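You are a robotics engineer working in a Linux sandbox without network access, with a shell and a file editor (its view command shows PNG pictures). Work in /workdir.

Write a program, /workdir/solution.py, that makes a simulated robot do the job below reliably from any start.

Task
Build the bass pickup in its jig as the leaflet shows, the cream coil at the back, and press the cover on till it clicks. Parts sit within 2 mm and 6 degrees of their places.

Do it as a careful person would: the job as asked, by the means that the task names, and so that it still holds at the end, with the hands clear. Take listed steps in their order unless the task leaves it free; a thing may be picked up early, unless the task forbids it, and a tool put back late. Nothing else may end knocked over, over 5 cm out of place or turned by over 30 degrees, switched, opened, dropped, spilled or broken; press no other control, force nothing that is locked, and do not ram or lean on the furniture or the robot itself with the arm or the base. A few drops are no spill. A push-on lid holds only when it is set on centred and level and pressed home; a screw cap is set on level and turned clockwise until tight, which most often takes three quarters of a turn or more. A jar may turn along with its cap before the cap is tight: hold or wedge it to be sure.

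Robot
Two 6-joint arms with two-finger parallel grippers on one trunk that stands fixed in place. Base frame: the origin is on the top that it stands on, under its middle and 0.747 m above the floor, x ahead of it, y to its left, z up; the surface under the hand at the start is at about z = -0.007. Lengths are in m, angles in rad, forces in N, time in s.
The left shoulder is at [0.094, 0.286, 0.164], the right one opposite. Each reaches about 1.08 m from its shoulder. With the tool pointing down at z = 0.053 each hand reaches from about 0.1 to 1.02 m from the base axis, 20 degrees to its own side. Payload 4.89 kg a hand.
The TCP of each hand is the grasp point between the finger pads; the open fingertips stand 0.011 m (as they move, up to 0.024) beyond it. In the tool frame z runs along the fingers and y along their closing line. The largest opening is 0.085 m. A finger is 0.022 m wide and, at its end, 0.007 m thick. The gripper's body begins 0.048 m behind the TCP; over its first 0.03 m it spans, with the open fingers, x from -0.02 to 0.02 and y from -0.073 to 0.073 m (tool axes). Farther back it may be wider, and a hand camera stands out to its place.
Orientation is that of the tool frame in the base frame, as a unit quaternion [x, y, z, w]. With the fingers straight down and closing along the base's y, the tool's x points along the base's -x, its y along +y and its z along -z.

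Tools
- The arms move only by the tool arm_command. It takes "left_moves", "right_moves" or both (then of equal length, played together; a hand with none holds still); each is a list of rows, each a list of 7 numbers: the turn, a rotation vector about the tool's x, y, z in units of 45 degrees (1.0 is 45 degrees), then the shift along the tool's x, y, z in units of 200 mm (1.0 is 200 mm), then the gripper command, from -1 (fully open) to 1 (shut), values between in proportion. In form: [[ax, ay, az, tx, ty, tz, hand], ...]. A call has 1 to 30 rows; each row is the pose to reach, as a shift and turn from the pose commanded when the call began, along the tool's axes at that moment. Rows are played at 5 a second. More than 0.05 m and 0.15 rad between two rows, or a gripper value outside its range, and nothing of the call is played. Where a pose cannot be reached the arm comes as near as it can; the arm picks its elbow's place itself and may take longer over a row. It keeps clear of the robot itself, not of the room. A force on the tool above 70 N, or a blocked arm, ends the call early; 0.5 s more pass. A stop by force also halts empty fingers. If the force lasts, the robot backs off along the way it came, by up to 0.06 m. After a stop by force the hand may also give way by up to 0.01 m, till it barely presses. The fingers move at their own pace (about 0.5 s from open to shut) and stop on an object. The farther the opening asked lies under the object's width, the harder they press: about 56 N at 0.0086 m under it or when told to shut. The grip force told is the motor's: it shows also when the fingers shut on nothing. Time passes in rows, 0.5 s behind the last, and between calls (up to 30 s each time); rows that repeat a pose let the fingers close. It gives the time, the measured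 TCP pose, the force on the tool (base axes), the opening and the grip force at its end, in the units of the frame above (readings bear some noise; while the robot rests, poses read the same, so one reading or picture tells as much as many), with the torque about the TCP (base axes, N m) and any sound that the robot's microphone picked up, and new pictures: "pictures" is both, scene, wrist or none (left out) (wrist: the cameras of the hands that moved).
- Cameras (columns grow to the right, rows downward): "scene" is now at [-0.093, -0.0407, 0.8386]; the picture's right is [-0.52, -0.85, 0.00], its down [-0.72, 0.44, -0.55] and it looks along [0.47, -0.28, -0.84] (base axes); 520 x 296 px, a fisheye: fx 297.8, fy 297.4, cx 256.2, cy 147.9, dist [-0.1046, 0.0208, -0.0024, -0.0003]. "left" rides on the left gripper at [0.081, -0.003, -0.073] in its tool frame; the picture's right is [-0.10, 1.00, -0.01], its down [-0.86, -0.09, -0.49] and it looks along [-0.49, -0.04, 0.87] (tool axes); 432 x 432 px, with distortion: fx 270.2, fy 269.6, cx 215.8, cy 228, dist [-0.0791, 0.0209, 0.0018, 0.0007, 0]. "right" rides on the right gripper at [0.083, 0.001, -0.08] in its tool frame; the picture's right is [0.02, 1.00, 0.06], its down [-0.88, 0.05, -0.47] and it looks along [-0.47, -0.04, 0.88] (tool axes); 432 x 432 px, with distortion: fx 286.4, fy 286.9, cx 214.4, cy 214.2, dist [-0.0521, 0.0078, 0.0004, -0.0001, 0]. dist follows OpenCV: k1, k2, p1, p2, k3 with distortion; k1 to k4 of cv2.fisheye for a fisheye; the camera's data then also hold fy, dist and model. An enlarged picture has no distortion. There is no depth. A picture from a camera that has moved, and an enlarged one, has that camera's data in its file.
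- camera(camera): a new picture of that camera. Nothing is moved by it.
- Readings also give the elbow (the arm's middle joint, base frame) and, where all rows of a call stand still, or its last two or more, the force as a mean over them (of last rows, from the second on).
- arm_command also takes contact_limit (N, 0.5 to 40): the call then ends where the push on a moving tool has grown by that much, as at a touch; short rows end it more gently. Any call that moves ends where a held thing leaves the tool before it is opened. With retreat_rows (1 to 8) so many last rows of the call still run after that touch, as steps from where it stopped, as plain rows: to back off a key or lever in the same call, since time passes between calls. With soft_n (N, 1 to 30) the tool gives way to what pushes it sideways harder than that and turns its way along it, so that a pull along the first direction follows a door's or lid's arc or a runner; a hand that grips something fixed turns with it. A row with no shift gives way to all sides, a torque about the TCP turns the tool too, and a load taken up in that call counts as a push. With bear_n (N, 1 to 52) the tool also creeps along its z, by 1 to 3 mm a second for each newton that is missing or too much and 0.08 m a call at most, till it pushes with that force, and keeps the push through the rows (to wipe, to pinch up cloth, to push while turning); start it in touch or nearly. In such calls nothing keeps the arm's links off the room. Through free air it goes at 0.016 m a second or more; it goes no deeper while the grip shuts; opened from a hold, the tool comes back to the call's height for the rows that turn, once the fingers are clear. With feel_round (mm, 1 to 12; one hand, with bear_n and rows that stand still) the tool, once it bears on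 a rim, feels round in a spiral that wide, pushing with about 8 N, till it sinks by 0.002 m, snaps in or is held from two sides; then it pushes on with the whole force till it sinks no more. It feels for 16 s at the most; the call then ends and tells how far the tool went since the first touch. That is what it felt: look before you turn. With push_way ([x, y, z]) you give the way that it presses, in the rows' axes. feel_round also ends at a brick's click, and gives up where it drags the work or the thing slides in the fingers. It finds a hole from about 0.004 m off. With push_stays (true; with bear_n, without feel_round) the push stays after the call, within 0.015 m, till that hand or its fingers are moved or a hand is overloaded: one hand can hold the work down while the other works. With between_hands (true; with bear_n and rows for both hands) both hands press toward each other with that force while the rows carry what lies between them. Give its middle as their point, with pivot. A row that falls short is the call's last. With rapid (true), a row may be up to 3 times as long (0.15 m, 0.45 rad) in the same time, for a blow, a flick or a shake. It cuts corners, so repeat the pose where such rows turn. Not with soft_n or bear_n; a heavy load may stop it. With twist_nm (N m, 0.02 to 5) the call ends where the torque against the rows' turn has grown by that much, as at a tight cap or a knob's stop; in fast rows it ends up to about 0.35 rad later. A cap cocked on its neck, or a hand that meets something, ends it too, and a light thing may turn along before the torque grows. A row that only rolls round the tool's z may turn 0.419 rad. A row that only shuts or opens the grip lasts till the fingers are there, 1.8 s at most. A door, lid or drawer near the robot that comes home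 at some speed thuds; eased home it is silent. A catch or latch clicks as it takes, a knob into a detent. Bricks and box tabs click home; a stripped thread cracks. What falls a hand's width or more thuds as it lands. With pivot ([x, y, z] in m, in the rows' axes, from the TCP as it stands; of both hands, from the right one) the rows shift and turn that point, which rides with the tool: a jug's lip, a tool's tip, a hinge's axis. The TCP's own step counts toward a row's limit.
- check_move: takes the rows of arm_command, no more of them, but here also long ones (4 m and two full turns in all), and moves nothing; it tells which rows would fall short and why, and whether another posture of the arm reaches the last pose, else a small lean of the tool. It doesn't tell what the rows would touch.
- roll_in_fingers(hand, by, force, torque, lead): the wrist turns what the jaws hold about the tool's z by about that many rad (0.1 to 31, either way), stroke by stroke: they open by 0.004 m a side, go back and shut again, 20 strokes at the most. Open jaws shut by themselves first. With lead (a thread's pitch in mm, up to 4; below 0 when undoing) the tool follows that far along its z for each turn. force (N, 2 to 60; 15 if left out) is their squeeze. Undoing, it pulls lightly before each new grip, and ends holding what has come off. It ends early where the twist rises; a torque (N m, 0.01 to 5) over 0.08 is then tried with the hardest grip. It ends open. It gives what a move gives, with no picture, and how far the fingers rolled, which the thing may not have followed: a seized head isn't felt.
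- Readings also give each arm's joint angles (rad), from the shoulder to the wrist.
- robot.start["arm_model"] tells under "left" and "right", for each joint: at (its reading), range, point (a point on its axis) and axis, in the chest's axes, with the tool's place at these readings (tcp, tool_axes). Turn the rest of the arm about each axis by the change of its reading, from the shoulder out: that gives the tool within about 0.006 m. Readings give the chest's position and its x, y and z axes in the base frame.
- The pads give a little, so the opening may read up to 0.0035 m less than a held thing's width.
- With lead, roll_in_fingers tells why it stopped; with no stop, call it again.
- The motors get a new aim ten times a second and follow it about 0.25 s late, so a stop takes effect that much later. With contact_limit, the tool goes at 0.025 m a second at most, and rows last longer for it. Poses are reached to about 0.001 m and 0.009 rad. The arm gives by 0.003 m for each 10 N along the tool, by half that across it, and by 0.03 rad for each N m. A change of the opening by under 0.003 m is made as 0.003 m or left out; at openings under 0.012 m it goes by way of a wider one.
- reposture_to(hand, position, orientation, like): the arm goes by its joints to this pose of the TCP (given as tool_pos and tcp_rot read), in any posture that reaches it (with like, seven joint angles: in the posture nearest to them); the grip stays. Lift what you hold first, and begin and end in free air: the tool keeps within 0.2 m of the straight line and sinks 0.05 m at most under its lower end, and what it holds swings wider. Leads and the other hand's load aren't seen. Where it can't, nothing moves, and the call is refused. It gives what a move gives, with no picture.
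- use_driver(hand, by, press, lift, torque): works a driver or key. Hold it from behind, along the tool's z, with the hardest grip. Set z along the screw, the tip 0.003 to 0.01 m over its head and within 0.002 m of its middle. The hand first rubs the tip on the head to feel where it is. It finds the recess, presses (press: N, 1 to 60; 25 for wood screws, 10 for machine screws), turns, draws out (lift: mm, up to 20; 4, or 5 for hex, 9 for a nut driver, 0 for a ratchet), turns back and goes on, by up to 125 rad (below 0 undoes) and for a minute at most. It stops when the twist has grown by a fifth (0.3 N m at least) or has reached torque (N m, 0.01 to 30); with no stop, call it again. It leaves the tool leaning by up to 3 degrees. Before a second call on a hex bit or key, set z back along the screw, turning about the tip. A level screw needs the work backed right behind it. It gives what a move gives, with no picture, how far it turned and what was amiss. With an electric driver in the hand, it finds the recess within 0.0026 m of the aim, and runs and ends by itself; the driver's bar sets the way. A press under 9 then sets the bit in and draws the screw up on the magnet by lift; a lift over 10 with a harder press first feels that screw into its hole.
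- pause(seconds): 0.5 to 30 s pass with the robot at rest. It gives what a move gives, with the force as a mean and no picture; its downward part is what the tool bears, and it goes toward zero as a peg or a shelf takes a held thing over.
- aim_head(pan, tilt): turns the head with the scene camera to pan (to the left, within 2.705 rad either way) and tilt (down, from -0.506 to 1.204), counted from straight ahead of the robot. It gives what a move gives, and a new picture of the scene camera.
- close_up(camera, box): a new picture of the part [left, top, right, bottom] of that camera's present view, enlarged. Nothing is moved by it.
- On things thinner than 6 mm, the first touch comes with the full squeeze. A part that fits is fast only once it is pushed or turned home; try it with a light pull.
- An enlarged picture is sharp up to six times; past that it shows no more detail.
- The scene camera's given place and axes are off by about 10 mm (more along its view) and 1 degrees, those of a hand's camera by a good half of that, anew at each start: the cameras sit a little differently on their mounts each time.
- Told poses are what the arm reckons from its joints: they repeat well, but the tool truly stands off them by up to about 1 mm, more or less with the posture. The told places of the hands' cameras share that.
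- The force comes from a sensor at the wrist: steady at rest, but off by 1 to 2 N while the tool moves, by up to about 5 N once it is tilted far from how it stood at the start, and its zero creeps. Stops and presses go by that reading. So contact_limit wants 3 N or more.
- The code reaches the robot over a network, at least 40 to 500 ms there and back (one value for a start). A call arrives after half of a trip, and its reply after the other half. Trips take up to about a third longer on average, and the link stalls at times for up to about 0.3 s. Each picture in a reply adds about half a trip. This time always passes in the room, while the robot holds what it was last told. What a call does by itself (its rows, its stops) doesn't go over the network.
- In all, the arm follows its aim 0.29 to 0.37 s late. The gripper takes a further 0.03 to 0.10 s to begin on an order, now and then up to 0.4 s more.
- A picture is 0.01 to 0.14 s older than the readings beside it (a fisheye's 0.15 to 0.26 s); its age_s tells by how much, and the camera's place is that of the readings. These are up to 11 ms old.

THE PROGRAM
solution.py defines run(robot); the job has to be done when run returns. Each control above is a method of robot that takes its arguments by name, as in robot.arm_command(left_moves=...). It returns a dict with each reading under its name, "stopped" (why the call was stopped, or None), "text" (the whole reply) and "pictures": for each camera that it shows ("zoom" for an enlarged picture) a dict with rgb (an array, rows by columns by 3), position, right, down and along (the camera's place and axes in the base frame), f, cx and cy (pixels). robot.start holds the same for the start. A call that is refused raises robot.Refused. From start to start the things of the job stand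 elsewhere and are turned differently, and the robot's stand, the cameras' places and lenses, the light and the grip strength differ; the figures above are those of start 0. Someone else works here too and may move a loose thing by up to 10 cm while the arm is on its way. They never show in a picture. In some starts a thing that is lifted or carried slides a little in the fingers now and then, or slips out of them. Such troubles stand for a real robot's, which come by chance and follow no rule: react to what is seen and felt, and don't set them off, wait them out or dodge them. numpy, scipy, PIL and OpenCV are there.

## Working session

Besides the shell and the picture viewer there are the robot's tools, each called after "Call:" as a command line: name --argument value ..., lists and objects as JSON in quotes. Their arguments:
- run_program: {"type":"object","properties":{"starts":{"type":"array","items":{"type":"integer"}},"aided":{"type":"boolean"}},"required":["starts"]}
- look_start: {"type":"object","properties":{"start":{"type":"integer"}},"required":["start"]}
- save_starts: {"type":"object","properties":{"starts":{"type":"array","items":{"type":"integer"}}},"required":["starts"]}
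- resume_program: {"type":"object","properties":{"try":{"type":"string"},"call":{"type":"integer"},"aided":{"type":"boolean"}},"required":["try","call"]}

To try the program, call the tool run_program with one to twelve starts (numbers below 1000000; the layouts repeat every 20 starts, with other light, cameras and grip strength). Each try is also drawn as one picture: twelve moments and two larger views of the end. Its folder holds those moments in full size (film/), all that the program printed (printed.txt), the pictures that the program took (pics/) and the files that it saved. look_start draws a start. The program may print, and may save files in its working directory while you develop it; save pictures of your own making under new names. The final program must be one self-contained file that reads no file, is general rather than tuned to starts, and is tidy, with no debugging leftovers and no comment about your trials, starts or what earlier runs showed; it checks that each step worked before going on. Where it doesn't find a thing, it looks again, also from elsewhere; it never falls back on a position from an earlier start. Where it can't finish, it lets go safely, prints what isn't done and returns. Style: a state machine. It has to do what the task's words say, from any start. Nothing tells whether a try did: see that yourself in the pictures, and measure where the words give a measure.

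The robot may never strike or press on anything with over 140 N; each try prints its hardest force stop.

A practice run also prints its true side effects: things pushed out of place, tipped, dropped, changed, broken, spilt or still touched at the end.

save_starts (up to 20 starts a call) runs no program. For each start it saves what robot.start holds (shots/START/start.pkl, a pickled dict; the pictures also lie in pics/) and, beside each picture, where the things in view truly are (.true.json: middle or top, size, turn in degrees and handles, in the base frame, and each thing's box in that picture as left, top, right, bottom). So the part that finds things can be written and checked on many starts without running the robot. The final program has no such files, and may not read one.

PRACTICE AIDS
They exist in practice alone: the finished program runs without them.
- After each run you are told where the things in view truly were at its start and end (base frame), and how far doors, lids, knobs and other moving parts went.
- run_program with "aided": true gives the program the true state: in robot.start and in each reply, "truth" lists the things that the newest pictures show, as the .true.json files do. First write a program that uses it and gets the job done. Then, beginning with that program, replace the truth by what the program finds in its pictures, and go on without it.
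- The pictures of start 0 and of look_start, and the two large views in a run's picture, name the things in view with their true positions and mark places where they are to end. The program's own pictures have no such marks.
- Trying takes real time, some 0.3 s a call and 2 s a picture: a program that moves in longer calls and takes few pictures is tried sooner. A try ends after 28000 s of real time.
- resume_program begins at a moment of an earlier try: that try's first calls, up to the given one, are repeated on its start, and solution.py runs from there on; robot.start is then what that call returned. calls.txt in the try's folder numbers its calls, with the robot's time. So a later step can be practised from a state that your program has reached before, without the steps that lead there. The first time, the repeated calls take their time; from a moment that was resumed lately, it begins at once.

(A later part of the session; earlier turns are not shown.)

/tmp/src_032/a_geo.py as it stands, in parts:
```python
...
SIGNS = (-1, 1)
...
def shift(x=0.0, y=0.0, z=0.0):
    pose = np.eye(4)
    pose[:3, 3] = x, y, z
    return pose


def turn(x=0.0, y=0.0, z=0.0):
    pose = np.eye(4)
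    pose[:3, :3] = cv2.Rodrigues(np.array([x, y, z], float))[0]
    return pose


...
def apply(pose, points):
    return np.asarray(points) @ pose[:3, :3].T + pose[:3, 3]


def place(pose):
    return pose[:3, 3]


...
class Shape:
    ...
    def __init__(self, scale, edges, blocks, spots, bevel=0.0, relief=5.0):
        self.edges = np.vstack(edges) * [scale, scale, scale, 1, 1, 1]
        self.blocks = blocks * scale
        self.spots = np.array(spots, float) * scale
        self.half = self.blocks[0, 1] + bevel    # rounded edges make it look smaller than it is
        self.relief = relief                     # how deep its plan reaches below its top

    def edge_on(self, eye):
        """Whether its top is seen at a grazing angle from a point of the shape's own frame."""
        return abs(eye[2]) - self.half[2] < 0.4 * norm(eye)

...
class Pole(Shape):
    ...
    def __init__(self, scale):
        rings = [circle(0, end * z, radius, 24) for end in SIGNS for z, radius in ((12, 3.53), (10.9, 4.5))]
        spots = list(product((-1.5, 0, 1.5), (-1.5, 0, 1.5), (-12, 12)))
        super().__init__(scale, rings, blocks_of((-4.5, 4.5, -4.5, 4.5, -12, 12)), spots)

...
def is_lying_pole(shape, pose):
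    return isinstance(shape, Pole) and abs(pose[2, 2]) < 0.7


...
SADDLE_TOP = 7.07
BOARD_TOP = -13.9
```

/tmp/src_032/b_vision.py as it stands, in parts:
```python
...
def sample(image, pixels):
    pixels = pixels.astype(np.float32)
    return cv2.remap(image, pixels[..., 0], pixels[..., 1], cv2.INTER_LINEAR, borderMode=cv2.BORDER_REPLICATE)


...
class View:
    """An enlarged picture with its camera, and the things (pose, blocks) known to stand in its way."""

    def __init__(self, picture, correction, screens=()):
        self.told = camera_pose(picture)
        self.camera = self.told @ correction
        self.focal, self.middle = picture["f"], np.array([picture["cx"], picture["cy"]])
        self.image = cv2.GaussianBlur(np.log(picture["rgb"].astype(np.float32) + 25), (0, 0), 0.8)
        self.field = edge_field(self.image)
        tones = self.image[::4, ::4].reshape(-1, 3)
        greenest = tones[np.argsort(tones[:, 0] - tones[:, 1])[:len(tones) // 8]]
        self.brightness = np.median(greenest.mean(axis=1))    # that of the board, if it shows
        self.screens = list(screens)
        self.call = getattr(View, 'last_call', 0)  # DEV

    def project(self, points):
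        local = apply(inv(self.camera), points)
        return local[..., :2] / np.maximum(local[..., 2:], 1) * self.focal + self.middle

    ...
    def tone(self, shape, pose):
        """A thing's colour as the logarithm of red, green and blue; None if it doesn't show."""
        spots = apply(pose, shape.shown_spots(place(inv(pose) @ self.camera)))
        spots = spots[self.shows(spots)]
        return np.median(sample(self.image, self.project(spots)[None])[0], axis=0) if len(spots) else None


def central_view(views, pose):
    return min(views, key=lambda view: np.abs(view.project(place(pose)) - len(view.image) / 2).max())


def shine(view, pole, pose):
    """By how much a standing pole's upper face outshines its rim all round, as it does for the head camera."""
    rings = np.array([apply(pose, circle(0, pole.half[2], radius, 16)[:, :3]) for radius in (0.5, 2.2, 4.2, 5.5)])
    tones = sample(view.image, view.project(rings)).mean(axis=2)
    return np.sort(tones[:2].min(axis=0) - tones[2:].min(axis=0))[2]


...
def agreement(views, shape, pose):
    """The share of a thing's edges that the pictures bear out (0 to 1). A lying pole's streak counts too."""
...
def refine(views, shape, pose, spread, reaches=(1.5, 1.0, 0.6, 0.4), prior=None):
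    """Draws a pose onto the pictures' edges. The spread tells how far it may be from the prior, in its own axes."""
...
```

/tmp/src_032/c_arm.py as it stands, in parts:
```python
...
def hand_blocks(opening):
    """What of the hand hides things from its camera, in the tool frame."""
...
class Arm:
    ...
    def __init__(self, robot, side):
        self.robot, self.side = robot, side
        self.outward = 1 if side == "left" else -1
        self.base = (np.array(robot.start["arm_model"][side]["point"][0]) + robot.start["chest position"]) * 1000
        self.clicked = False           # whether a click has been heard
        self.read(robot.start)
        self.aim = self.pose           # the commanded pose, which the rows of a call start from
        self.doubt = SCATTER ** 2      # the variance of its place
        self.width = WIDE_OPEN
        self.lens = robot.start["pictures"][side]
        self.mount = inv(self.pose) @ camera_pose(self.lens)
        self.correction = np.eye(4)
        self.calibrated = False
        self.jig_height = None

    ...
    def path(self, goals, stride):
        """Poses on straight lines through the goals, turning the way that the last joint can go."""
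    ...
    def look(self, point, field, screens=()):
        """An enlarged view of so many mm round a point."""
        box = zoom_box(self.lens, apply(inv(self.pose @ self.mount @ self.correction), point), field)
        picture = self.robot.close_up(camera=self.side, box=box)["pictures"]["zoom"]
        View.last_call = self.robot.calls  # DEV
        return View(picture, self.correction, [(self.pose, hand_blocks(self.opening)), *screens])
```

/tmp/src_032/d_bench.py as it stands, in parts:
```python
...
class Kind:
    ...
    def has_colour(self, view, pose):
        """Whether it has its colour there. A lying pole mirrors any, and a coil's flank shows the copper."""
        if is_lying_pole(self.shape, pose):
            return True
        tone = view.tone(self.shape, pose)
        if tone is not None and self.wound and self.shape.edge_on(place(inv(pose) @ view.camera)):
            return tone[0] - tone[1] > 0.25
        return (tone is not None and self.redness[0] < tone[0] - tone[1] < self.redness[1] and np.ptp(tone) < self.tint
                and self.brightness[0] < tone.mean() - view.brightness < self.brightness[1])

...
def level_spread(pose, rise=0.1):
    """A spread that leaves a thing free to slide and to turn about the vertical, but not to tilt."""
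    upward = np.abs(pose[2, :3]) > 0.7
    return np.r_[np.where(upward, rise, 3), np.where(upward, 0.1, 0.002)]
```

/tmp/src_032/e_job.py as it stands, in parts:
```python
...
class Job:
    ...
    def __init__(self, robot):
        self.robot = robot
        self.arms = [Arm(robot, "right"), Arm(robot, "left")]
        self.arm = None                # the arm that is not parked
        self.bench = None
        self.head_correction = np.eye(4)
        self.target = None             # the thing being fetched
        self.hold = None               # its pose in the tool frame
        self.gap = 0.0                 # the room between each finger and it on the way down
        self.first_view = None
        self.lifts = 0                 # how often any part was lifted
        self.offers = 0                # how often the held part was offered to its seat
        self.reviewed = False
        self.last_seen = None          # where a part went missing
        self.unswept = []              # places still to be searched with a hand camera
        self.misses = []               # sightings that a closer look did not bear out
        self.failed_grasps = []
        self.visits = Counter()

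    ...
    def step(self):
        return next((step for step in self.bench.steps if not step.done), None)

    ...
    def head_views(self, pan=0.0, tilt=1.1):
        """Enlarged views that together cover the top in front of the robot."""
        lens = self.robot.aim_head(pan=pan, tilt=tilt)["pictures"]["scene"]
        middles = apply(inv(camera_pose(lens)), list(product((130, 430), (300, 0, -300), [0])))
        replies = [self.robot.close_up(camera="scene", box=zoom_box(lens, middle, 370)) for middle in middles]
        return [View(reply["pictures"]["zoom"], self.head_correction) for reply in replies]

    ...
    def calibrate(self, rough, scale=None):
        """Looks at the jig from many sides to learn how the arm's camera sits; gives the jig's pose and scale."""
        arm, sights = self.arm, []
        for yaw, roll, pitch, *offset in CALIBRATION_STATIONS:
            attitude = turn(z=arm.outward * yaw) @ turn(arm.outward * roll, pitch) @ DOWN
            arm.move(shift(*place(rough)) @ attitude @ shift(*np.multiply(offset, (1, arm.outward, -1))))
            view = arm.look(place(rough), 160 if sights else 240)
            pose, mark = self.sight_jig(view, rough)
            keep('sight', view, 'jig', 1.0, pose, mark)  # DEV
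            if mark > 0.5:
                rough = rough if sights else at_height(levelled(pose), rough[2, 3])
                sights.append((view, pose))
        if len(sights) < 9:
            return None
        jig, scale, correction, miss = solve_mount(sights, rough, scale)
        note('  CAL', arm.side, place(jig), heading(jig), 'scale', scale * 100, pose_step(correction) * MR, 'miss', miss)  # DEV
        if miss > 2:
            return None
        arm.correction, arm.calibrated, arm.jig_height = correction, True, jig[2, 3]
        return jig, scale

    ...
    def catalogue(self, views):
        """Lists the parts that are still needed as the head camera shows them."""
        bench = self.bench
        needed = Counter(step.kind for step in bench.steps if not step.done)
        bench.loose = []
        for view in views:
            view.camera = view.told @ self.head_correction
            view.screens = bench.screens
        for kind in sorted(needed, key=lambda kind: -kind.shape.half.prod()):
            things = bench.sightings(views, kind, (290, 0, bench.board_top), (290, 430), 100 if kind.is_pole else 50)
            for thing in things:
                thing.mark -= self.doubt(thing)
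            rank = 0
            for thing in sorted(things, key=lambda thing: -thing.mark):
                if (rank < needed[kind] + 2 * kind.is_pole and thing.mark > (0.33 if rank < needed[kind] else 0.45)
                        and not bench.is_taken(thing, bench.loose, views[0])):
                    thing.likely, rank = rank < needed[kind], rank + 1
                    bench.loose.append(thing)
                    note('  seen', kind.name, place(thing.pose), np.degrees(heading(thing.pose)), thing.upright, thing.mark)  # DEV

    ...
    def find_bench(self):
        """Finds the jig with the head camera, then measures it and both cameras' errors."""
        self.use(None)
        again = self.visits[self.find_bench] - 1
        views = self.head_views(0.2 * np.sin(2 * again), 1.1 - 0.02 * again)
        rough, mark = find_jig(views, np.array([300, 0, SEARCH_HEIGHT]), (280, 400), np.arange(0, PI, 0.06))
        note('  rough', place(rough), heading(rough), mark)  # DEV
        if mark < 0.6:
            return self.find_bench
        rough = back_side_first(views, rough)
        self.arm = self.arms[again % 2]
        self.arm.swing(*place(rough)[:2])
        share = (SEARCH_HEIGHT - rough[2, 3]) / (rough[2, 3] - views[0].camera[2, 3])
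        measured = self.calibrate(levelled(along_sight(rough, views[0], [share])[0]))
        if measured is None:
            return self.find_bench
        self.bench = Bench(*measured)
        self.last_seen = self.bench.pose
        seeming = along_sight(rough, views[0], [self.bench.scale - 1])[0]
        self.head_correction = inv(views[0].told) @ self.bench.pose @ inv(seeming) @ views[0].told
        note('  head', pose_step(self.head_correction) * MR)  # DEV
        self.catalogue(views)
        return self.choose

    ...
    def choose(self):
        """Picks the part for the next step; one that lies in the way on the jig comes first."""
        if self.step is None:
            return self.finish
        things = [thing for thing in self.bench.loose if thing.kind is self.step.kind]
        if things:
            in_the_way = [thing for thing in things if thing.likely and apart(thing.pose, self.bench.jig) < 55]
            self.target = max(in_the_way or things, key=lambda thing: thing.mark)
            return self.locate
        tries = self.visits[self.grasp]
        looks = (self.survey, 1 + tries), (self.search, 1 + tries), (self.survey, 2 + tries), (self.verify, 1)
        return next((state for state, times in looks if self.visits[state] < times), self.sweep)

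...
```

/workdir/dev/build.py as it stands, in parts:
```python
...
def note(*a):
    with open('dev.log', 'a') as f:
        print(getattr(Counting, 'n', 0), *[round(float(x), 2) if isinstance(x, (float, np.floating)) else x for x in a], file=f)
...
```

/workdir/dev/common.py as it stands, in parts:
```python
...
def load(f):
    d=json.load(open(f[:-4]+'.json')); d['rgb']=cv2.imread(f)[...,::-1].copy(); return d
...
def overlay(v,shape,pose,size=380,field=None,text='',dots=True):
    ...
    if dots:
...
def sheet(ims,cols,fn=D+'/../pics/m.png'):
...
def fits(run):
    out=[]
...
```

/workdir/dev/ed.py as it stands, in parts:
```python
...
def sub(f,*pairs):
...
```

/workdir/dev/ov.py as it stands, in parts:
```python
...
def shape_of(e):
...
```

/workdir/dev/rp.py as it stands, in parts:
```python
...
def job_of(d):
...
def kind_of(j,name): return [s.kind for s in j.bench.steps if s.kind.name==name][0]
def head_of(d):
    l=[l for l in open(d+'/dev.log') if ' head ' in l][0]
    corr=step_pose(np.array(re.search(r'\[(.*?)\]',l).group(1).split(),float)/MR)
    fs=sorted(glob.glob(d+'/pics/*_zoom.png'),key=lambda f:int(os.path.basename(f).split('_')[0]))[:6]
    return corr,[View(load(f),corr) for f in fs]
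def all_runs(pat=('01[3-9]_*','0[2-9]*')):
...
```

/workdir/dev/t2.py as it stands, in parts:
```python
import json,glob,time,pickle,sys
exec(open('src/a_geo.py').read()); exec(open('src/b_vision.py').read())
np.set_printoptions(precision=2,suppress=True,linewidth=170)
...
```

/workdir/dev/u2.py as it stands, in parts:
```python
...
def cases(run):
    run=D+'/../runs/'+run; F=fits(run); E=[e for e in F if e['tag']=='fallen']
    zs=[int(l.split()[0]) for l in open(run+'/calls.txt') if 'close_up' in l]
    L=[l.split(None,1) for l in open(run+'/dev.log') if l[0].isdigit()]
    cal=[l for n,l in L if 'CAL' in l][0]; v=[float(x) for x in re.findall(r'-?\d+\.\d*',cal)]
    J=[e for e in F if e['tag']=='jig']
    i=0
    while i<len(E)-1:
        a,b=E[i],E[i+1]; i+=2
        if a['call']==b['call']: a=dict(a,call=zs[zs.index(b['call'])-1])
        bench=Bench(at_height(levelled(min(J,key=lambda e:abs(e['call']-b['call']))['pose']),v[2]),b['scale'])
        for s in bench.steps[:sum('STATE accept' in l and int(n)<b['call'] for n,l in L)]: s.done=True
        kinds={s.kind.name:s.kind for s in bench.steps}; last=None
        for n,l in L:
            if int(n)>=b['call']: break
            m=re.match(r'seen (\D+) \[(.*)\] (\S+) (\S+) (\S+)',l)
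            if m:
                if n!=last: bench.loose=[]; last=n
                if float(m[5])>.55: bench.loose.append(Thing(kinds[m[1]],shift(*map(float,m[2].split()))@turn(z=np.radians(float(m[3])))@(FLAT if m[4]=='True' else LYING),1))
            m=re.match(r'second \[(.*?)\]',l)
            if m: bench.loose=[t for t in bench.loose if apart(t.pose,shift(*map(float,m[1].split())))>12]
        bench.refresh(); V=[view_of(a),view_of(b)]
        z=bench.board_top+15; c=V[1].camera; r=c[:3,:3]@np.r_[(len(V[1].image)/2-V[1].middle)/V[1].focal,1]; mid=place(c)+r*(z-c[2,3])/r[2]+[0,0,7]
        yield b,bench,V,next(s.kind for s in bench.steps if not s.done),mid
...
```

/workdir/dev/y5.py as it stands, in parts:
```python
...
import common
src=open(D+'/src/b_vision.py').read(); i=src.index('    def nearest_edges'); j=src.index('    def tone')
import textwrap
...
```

```bash
cd /workdir/dev; grep -n "def review" -A17 src/e_job.py; cat > w12.py <<'EOF'
from rp import *
d=D+'/../runs/032_start39'
calls=[int(l.split()[0]) for l in open(d+'/calls.txt') if 'close_up' in l]
fs=sorted(glob.glob(d+'/pics/*_zoom.png'),key=lambda f:int(os.path.basename(f).split('_')[0]))
pic=lambda c: load(fs[calls.index(c)])
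ims=[cv2.resize(pic(c)['rgb'],(420,420),interpolation=cv2.INTER_AREA) for c in (574,551,618)]
j=job_of(d); corr,vs=head_of(d); k=kind_of(j,'pole'); P=shift(214.9,-264.9,12.09)
for lo,hi in ((8,13),(480,488),(536,545)):
    vs=[View(pic(c),corr) for c in calls if lo<=c<=hi]; v=central_view(vs,P)
    p=refine([v],k.shape,P,level_spread(P))
    print(agreement([v],k.shape,p),shine(v,k.shape,p),k.has_colour(v,p),v.tone(k.shape,p)-v.brightness)
    ims.append(overlay(v,k.shape,p,420,200,dots=False))
sheet(ims,3)
EOF
python w12.py; sh lg.sh 032_start39 40 50 ' cmd |check' | grep seen; grep -h "base" /workdir/runs/032_start39/dev.log | head
```

```text
782:    def review(self):
783-        """Looks whether all poles still sit in their holes, before the cover goes on."""
784-        arm, bench = self.arm, self.bench
785-        self.reviewed = True
786-        arm.move(self.facing(bench.jig, shift(z=90) @ DOWN @ shift(-25)))
787-        arm.grip(WIDE_OPEN)
788-        view = arm.look(place(bench.jig) + (0, 0, 24), 100)
789-        tones = {step: view.tone(step.kind.shape, bench.jig @ step.seat) for step in bench.steps if step.kind.is_pole}
790-        warmths = {step: tone[0] - tone[2] for step, tone in tones.items() if tone is not None}
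791-        for step, warmth in warmths.items():    # an empty hole shows copper or brass
792-            like_the_rest = warmth < np.median(list(warmths.values())) + 0.19
793-            step.done = like_the_rest and step.kind.has_colour(view, bench.jig @ step.seat)
794-            note('  review', step.done, tones[step] - view.brightness, 'MISSING' * (not step.done))  # DEV
795-        bench.refresh()
796-        return self.choose if self.step.kind.snaps else self.verify
797-
798-    def dropped(self):
799-        """The part has left the fingers."""
0.5343799987552814 0.44420338 True [0.34 0.4  0.46]
0.5416077034250587 0.46124363 True [0.34 0.4  0.46]
0.5336492075292487 0.43784332 True [0.34 0.4  0.47]
44 seen cover [362.98 116.24 23.98] 5.92 True 0.81
44 seen cream coil [140.87 214.67 18.49] 90.99 True 0.78
44 seen black coil [234.19 178.28 18.5 ] 56.93 True 0.8
44 seen magnet [179.42 251.17 22.33] 89.83 True 0.6
44 seen pole [ 137.34 -162.83 12.09] -0.0 True 0.82
44 seen pole [ 199.45 -210.68 24.18] -0.0 True 0.8
44 seen pole [ 214.53 -265.46 12.09] -0.0 True 0.79
44 seen pole [ 124.75 -201.02 12.09] -0.0 True 0.73
44 seen pole [326.99 -50.18 24.18] -0.0 True 0.72
44 seen pole [ 186.99 -232.38 24.18] -0.0 True 0.71
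44 seen pole [448.53 -48.15 24.18] -0.0 True 0.68
44 seen pole [265.52 -19.68 24.18] -0.0 True 0.66
44 seen pole [162.58 213.2 24.18] 0.0 True 0.51
```

View /workdir/pics/m.png

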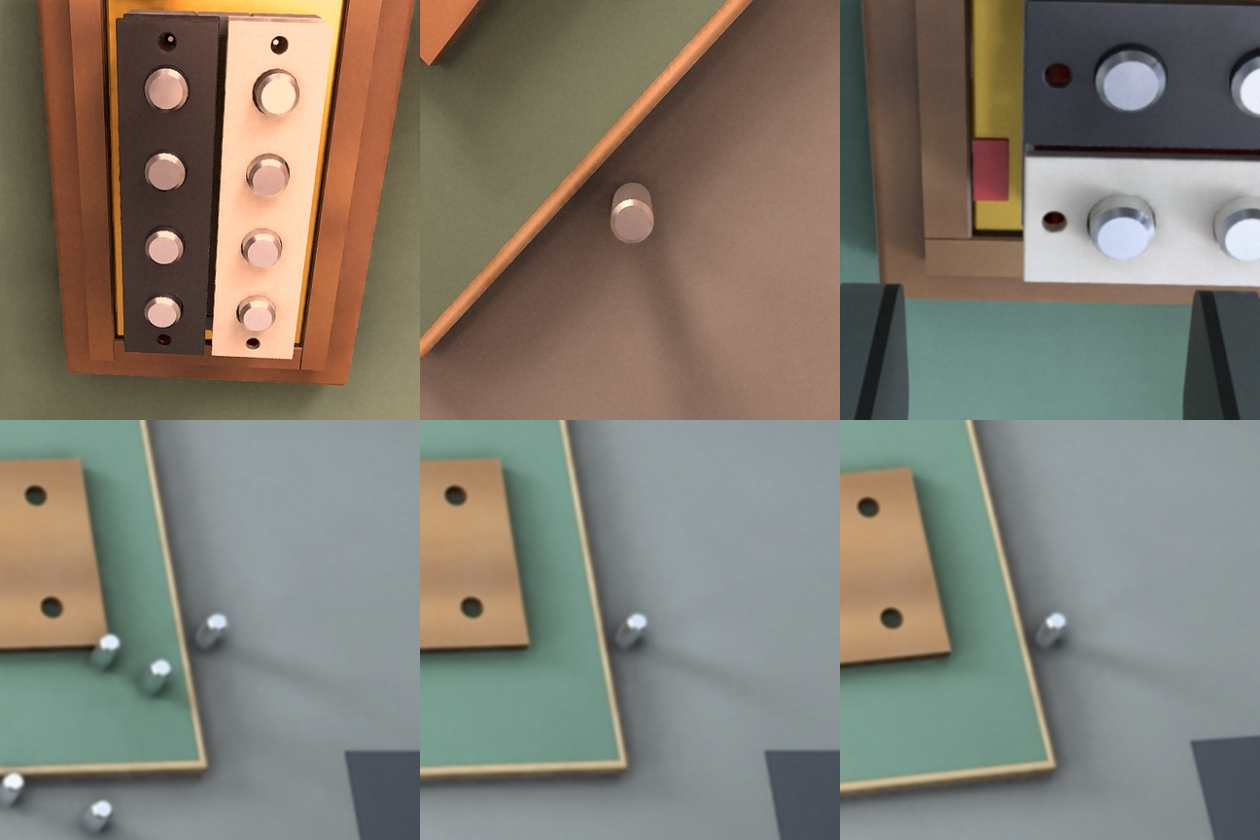

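```bash
cd /workdir/dev; grep -n "keep(" src/*.py | cut -c1-170; sed -n 1,40p build.py; cat > w13.py <<'EOF'
from rp import *
ims=[]
for r in ('032_start39','032_start30','027_start125','032_start33'):
    for c in ('left','right'):
        ims.append(cv2.resize(load(D+'/../runs/%s/pics/000_%s.png'%(r,c))['rgb'],(300,300),interpolation=cv2.INTER_AREA))
sheet(ims,4)
e=fits(D+'/../runs/032_start39')[0]; print(e.keys(), e['tag'])
print(json.load(open(sorted(glob.glob(D+'/../runs/032_start39/pics/*_zoom.json'))[10])))
EOF
python w13.py
```

```text
src/e_job.py:184:            keep('sight', view, 'jig', 1.0, pose, mark)  # DEV
src/e_job.py:214:        keep('jig', view, bench.assembly, bench.scale, pose, mark)  # DEV
src/e_job.py:384:        keep('hold', view, kind.name, self.bench.scale, pose, mark)  # DEV
src/e_job.py:500:        [keep('fallen', view, kind.name, bench.scale, thing.pose, thing.mark) for view in views]  # DEV
src/e_job.py:555:            keep('first', self.first_view, kind.name, bench.scale, seen.pose, seen.mark)  # DEV
src/e_job.py:592:        keep('second', view, kind.name, bench.scale, pose, mark)  # DEV
src/e_job.py:737:        keep('verify', view, kind.name, self.bench.scale, pose, mark)  # DEV
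import sys,glob,os
d=os.path.dirname(os.path.abspath(__file__))
src=''.join(open(f).read() for f in sorted(glob.glob(d+'/src/[a-z]_*.py')))
if 'final' in sys.argv:
    src=''.join(l for l in src.splitlines(True) if not l.rstrip().endswith('# DEV'))
else:
    src+='''

MR = np.array([1, 1, 1, 1e3, 1e3, 1e3])
np.set_printoptions(precision=2, suppress=True, linewidth=200, legacy='1.25')
class Counting:
    def __init__(s, robot): s.robot, s.calls, s.start, s.Refused = robot, 0, robot.start, robot.Refused
    def __getattr__(s, name):
        def call(**kw):
            r = getattr(s.robot, name)(**kw); s.calls += 1; Counting.n = s.calls
            return r
        return call
def keep(tag, view, shape, scale, pose, mark):
    import pickle
    if not isinstance(shape, str): shape = (shape.edges, shape.blocks)
    with open('fits.pkl', 'ab') as f:
        pickle.dump(dict(tag=tag, call=view.call, camera=view.camera, screens=view.screens, shape=shape, scale=scale, pose=pose, mark=mark), f)
def note(*a):
    with open('dev.log', 'a') as f:
        print(getattr(Counting, 'n', 0), *[round(float(x), 2) if isinstance(x, (float, np.floating)) else x for x in a], file=f)
'''
    if len(sys.argv)>1: src+=open(sys.argv[1]).read()
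open(d+'/../solution.py','w').write(src)
compile(src,'solution.py','exec'); print(len(src.splitlines()),'lines')
dict_keys(['tag', 'call', 'camera', 'screens', 'shape', 'scale', 'pose', 'mark', 'run']) sight
{'position': [0.193, 0.1241, 0.1991], 'right': [-0.0166, 0.9998, -0.0076], 'down': [0.8848, 0.0182, 0.4656], 'along': [0.4657, 0.001, -0.8849], 'f': 520.4, 'cx': 405.6, 'cy': 299.0, 'age_s': 0.045}
```

View /workdir/pics/m.png

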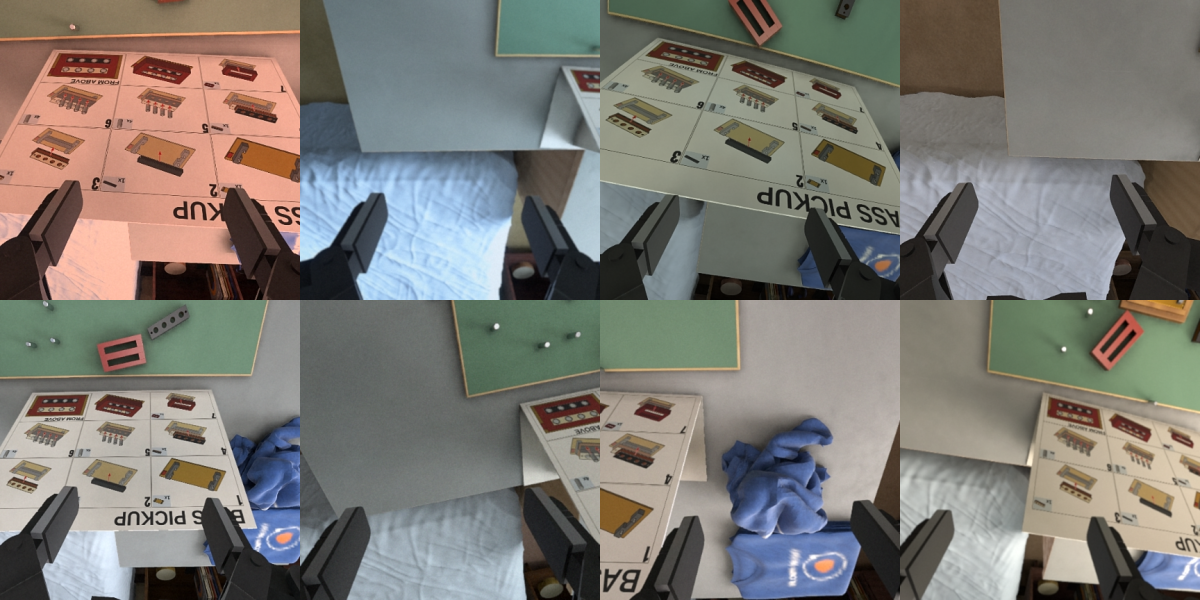

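```bash
cd /workdir/dev; cat > w14.py <<'EOF'
from rp import *
rows=[]
def board(v):
    t=v.image[::4,::4].reshape(-1,3); return np.median(t[np.argsort(t[:,0]-t[:,1])[:len(t)//8]],axis=0)
runs=all_runs(('02[2-4]_*','027_*','03[02]_*'))[int(sys.argv[1])::2]
for d in runs:
    F=fits(d); j=job_of(d)
    calls=[int(l.split()[0]) for l in open(d+'/calls.txt') if 'close_up' in l]
    fs=sorted(glob.glob(d+'/pics/*_zoom.png'),key=lambda f:int(os.path.basename(f).split('_')[0]))
    log=[l.split() for l in open(d+'/dev.log')]
    mounts=[]
    for e in F:
        if e['tag'] in('jig','fallen','hold') or e['mark']<0.55: continue
        p=load(fs[calls.index(e['call'])]); v=View(p,np.eye(4),e['screens']); v.camera=e['camera']
        m=place(inv(e['screens'][0][0])@v.told)
        k=[i for i,o in enumerate(mounts) if norm(o-m)<1.0]
        if not k: mounts.append(m); k=[len(mounts)-1]
        if e['tag']=='sight':
            sp=apply(e['pose'],[(a*x,b*y,SADDLE_TOP) for a,b in product(SIGNS,SIGNS) for x,y in((38.8,3),(37,18))])
            t=np.median(sample(v.image,v.project(sp)[None])[0],axis=0); name='jig'
        else:
            sh=shape_of(e); name=e['shape']
            if is_lying_pole(sh,e['pose']) or sh.edge_on(place(inv(e['pose'])@v.camera)): continue
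            t=v.tone(sh,e['pose'])
        if t is not None: rows.append((d.split('/')[-1],k[0],e['tag'],name,e['call'],e['mark'],t,board(v)))
    corr,vs=head_of(d)
    first=[l for l in log if l[1]=='seen'][0][0]
    rows.append((d.split('/')[-1],9,'sight','jig',0,1,None,[board(v) for v in vs]))
    rows.append((d.split('/')[-1],9,'central','jig',0,1,None,board(central_view(vs,j.bench.pose))))
    for l in open(d+'/dev.log'):
        m=re.match(first+r' +seen (.*?) \[(.*?)\] (\S+) (\S+) (\S+)',l)
        if m and m.group(4)=='True' and float(m.group(5))>0.57:
            P=shift(*np.array(m.group(2).split(),float))@turn(z=np.radians(float(m.group(3)))); v=central_view(vs,P)
            t=v.tone(kind_of(j,m.group(1)).shape,P)
            if t is not None: rows.append((d.split('/')[-1],9,'seen',m.group(1),0,float(m.group(5)),t,board(v)))
pickle.dump(rows,open('/tmp/tones%s.pkl'%sys.argv[1],'wb')); print(len(runs),len(rows))
EOF
(python w14.py 0 & python w14.py 1; wait)
cat > w15.py <<'EOF'
import pickle,numpy as np
np.set_printoptions(precision=2,suppress=True,linewidth=190)
R=pickle.load(open('/tmp/tones0.pkl','rb'))+pickle.load(open('/tmp/tones1.pkl','rb'))
ch=lambda t:np.array([t[0]-t[1],t[2]-t[1]])
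cams={}
for r in R:
    if r[2]=='sight' and r[1]!=9: cams.setdefault(r[:2],[]).append(r)
B={k:np.median([r[7] for r in v],axis=0) for k,v in cams.items()}
S={k:np.median([r[6] for r in v],axis=0) for k,v in cams.items() if k[1]==0}
for r in R:
    if r[2]=='central': B[r[:2]]=r[7]
print(len(B),'board',np.percentile([ch(b) for b in B.values()],[0,5,50,95,100],axis=0).T)
print('within cam sd',np.mean([np.std([ch(r[7]) for r in v],axis=0) for v in cams.values()],axis=0))
print('board-saddle',np.percentile([ch(B[k]-S[k]) for k in S],[0,5,50,95,100],axis=0).T)
for head in (0,1):
  for name in ('pole','magnet','cream coil','black coil','cover'):
    rs=[r for r in R if r[3]==name and (r[1]==9)==head and r[:2] in B]
    for lab,f in (('raw',lambda r:r[6]),('view',lambda r:r[6]-r[7]),('cam',lambda r:r[6]-B[r[:2]])):
        a=np.array([ch(f(r)) for r in rs]); print('head'*head,name,len(rs),lab,'sd',a.std(0),'RG',np.percentile(a[:,0],[0,1,50,99,100]),'BG',np.percentile(a[:,1],[0,1,50,99,100]))
EOF
python w15.py
```

```text
26 1915Traceback (most recent call last):
  File "/workdir/dev/w14.py", line 27, in <module>
    first=[l for l in log if l[1]=='seen'][0][0]
                             ~^^^
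IndexError: list index out of range
Traceback (most recent call last):
  File "/workdir/dev/w15.py", line 3, in <module>
    R=pickle.load(open('/tmp/tones0.pkl','rb'))+pickle.load(open('/tmp/tones1.pkl','rb'))
                                                            ~~~~^^^^^^^^^^^^^^^^^^^^^^^^
FileNotFoundError: [Errno 2] No such file or directory: '/tmp/tones1.pkl'
```

```bash
cd /workdir/dev; sed -i "s/if l\[1\]=='seen'/if l[1:2]==['seen']/" w14.py; python w14.py 1; python w15.py
```

```text
26 1934
164 board [[-0.38 -0.27 -0.21 -0.13  0.03]
 [-0.27 -0.22 -0.13 -0.08 -0.05]]
within cam sd [0. 0.]
board-saddle [[-0.23 -0.21 -0.19 -0.17 -0.15]
 [-0.21 -0.18 -0.15 -0.13 -0.12]]
 pole 1254 raw sd [0.05 0.05] RG [-0.22 -0.18 -0.02  0.11  0.2 ] BG [-0.12 -0.12  0.01  0.1   0.12]
 pole 1254 view sd [0.06 0.05] RG [-0.03 -0.    0.17  0.25  0.29] BG [-0.11 -0.01  0.13  0.19  0.21]
 pole 1254 cam sd [0.02 0.02] RG [0.1  0.14 0.18 0.25 0.27] BG [0.05 0.09 0.15 0.19 0.19]
 magnet 173 raw sd [0.04 0.04] RG [-0.19 -0.16 -0.02  0.05  0.05] BG [-0.1  -0.07  0.04  0.13  0.14]
 magnet 173 view sd [0.02 0.03] RG [0.05 0.14 0.18 0.24 0.24] BG [-0.01  0.11  0.17  0.23  0.24]
 magnet 173 cam sd [0.02 0.02] RG [0.04 0.14 0.18 0.23 0.24] BG [-0.01  0.13  0.17  0.23  0.23]
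 cream coil 158 raw sd [0.05 0.05] RG [-0.15 -0.12  0.02  0.11  0.11] BG [-0.24 -0.23 -0.11  0.    0.01]
 cream coil 158 view sd [0.02 0.02] RG [0.18 0.18 0.23 0.28 0.28] BG [-0.02 -0.01  0.03  0.1   0.15]
 cream coil 158 cam sd [0.02 0.02] RG [0.18 0.19 0.23 0.27 0.27] BG [-0.02 -0.01  0.03  0.1   0.14]
 black coil 167 raw sd [0.04 0.04] RG [-0.15 -0.14 -0.    0.06  0.07] BG [-0.1  -0.09  0.01  0.09  0.1 ]
 black coil 167 view sd [0.02 0.02] RG [0.15 0.16 0.2  0.26 0.28] BG [0.08 0.09 0.14 0.2  0.21]
 black coil 167 cam sd [0.02 0.02] RG [0.15 0.16 0.2  0.25 0.27] BG [0.09 0.1  0.14 0.2  0.21]
 cover 156 raw sd [0.09 0.08] RG [0.35 0.39 0.6  0.8  0.85] BG [-0.24 -0.21 -0.03  0.12  0.13]
 cover 156 view sd [0.09 0.07] RG [0.6  0.63 0.81 1.05 1.12] BG [-0.12 -0.08  0.11  0.25  0.25]
 cover 156 cam sd [0.09 0.07] RG [0.61 0.63 0.81 1.06 1.12] BG [-0.12 -0.08  0.11  0.24  0.25]
head pole 404 raw sd [0.03 0.04] RG [-0.11 -0.11 -0.03  0.06  0.08] BG [-0.11 -0.1   0.    0.08  0.1 ]
head pole 404 view sd [0.03 0.07] RG [0.12 0.14 0.18 0.28 0.3 ] BG [-0.21 -0.14  0.14  0.2   0.22]
head pole 404 cam sd [0.02 0.02] RG [0.12 0.14 0.18 0.24 0.28] BG [0.07 0.1  0.15 0.21 0.22]
head magnet 52 raw sd [0.03 0.04] RG [-0.09 -0.09 -0.03  0.05  0.06] BG [-0.05 -0.05  0.04  0.1   0.1 ]
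head magnet 52 view sd [0.02 0.05] RG [0.15 0.15 0.18 0.22 0.22] BG [0.   0.01 0.16 0.25 0.26]
head magnet 52 cam sd [0.02 0.02] RG [0.15 0.15 0.18 0.21 0.22] BG [0.14 0.15 0.18 0.25 0.26]
head cream coil 52 raw sd [0.04 0.06] RG [-0.06 -0.05  0.01  0.12  0.13] BG [-0.21 -0.21 -0.09  0.03  0.07]
head cream coil 52 view sd [0.02 0.07] RG [0.18 0.18 0.23 0.28 0.28] BG [-0.29 -0.23  0.03  0.15  0.17]
head cream coil 52 cam sd [0.02 0.04] RG [0.18 0.18 0.22 0.26 0.27] BG [0.   0.   0.05 0.17 0.17]
head black coil 51 raw sd [0.03 0.04] RG [-0.07 -0.06 -0.01  0.07  0.07] BG [-0.09 -0.08  0.    0.07  0.08]
head black coil 51 view sd [0.03 0.11] RG [0.17 0.18 0.21 0.29 0.32] BG [-0.28 -0.25  0.12  0.17  0.18]
head black coil 51 cam sd [0.02 0.02] RG [0.17 0.17 0.2  0.24 0.24] BG [0.11 0.11 0.14 0.19 0.21]
head cover 52 raw sd [0.08 0.08] RG [0.49 0.5  0.66 0.87 0.89] BG [-0.23 -0.22 -0.03  0.13  0.15]
head cover 52 view sd [0.08 0.08] RG [0.67 0.71 0.86 1.1  1.1 ] BG [-0.09 -0.08  0.11  0.24  0.25]
head cover 52 cam sd [0.08 0.08] RG [0.67 0.7  0.86 1.1  1.1 ] BG [-0.09 -0.08  0.11  0.24  0.25]
```

```bash
cd /workdir/dev; cat > /tmp/e.py <<'EOF'
from ed import *
sub('b_vision.py','''    def __init__(self, picture, correction, screens=()):
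''','''    def __init__(self, picture, correction, screens=(), cast=0.0):
''','''        greenest = tones[np.argsort(tones[:, 0] - tones[:, 1])[:len(tones) // 8]]
        self.brightness = np.median(greenest.mean(axis=1))    # that of the board, if it shows
        self.screens = list(screens)
''','''        greenest = tones[np.argsort(tones[:, 0] - tones[:, 1])[:len(tones) // 8]]
        self.board = np.median(greenest, axis=0)    # the board's tone, if it shows
        self.screens, self.cast = list(screens), cast
''','''self.project(spots)[None])[0], axis=0) if len(spots) else None
''','''self.project(spots)[None])[0], axis=0) - self.cast if len(spots) else None


def colour_cast(views):
    """A camera's colour cast, from its views of the green board."""
    cast = np.median([view.board for view in views], axis=0) - BOARD_HUE
    return cast - cast.mean()
''')
sub('a_geo.py','''BOARD_TOP = -13.9
''','''BOARD_TOP = -13.9
BOARD_HUE = (-0.21, 0, -0.13)    # log red, green and blue
''')
sub('c_arm.py','''        self.correction = np.eye(4)
''','''        self.correction, self.cast = np.eye(4), 0.0    # of its camera's pose and colours
''','''hand_blocks(self.opening)), *screens])''','''hand_blocks(self.opening)), *screens], self.cast)''')
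sub('d_bench.py','tone.mean() - view.brightness','np.mean(tone - view.board)')
sub('e_job.py','''        self.head_correction = np.eye(4)
''','''        self.head_correction, self.head_cast = np.eye(4), 0.0
''','''        arm.correction, arm.calibrated, arm.jig_height = correction, True, jig[2, 3]
''','''        arm.correction, arm.cast = correction, colour_cast([view for view, _ in sights])
        arm.calibrated, arm.jig_height = True, jig[2, 3]
        note('  cast', arm.cast)  # DEV
''','''            view.screens = bench.screens
''','''            view.screens, view.cast = bench.screens, self.head_cast
''','''        self.catalogue(views)
''','''        self.head_cast = colour_cast([central_view(views, rough)])
        self.catalogue(views)
''','''        return self.choose if self.step.kind.snaps else self.verify
''','''        return self.choose
''','''            return self.finish
''','''            return self.finish
        if self.reviewed and self.step.kind.is_pole and not self.visits[self.verify]:    # the review has doubted it
            return self.verify
''','tones[step] - view.brightness','tones[step] - view.board.mean()')
EOF
PYTHONPATH=. python /tmp/e.py; grep -n "\.brightness" src/*.py | cut -c1-150; python build.py final; python lint.py; python build.py
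sh lg.sh 032_start30 98 126 ' cmd |check|seen pole'; echo; sh lg.sh 032_start34 100 135 'check|seen pole| cmd '; echo; sh lg.sh 032_start39 795 830 'check|seen pole| cmd '
```

```text
src/d_bench.py:46:                and self.brightness[0] < np.mean(tone - view.board) < self.brightness[1])
1771 lines
undefined set()
1828 lines
98 VERIFY cream coil [ 0.23 -0.5 0.61 1.33 -0.39 0.83] 0.85 True
98 STATE accept cream coil
98 STATE choose black coil
98 STATE locate black coil
99 plan right cost 0.23 gap 5 yaw -9.77 lean -0.0 refused 0
102 first [-0.65 -0.94 0.02] True 0.66
102 STATE grasp black coil
103 plan right cost 0.23 gap 5 yaw -9.82 lean -0.0 refused 0
105 tri 0.02 0.32 0.32
105 second [303.06 166.23 10.05] moved [ 0.36 -0.02 -0.02] foot 0.0 uv [-126.75 73.48] 0.06
105 STATE pass_over black coil
106 STATE survey black coil
118 seen cover [365.19 1.23 15.45] 44.78 True 0.87
118 seen black coil [212.93 168.77 10.05] 168.6 True 0.79
118 STATE choose black coil
118 STATE locate black coil
122 plan right cost 0.26 gap 5 yaw -11.4 lean -0.0 refused 0
125 first [-0.13 -0.36 0.08] True 0.65
125 STATE grasp black coil
126 plan right cost 0.26 gap 5 yaw -11.34 lean 0.0 refused 0

101 first [-0.04 -0.43 0.22] True 0.8
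101 STATE grasp black coil
102 plan right cost 0.1 gap 5 yaw 72.85 lean 0.0 refused 0
104 tri 0.71 0.76 0.68
104 second [399.17 98.39 13.18] moved [-0.1 0.51 -0.15] foot 0.04 uv [-94.4 87.07] 0.71
107 GRASP FAILED
110 STATE locate black coil
111 plan right cost 2.1 gap 5 yaw 72.84 lean 0.0 refused 0
114 first [ 0. 0. -6.65] True 0.0
116 first [ 0. 0. -6.65] True 0.0
116 STATE pass_over black coil
116 STATE survey black coil
127 seen cover [417.28 -5.1 18.52] 13.7 True 0.87
127 seen black coil [480.02 152.84 13.11] 78.47 True 0.72
127 STATE choose black coil
127 STATE locate black coil
131 plan right cost 0.12 gap 5 yaw 78.47 lean -0.0 refused 0
134 first [-0.58 -0.54 0.54] True 0.8
134 STATE grasp black coil
135 plan right cost 0.12 gap 5 yaw 78.58 lean 0.0 refused 0

797 first [-0.49 -0.05 -0.21] True 0.88
797 STATE grasp cover
798 plan right cost 0.15 gap 5 yaw 6.03 lean 0.0 refused 0
800 tri -0.01 0.84 0.84
800 second [362.41 116.09 24.02] moved [-0.06 -0.2 0.25] foot -0.01 uv [-49.46 105.99] 0.85
803 GRASP FAILED
806 STATE locate cover
807 plan right cost 2.14 gap 5 yaw 6.0 lean 0.0 refused 0
810 first [ 0. 0. -12.25] True 0.0
812 first [ 0. 0. -12.25] True 0.0
812 STATE pass_over cover
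812 STATE survey cover
823 seen cover [404.69 26.62 23.98] 1.64 True 0.89
823 STATE choose cover
823 STATE locate cover
826 plan right cost 0.13 gap 5 yaw 1.64 lean -0.0 refused 0
829 first [-0.77 0.33 0.22] True 0.89
829 STATE grasp cover
830 plan right cost 0.13 gap 5 yaw 1.72 lean 0.0 refused 0
```

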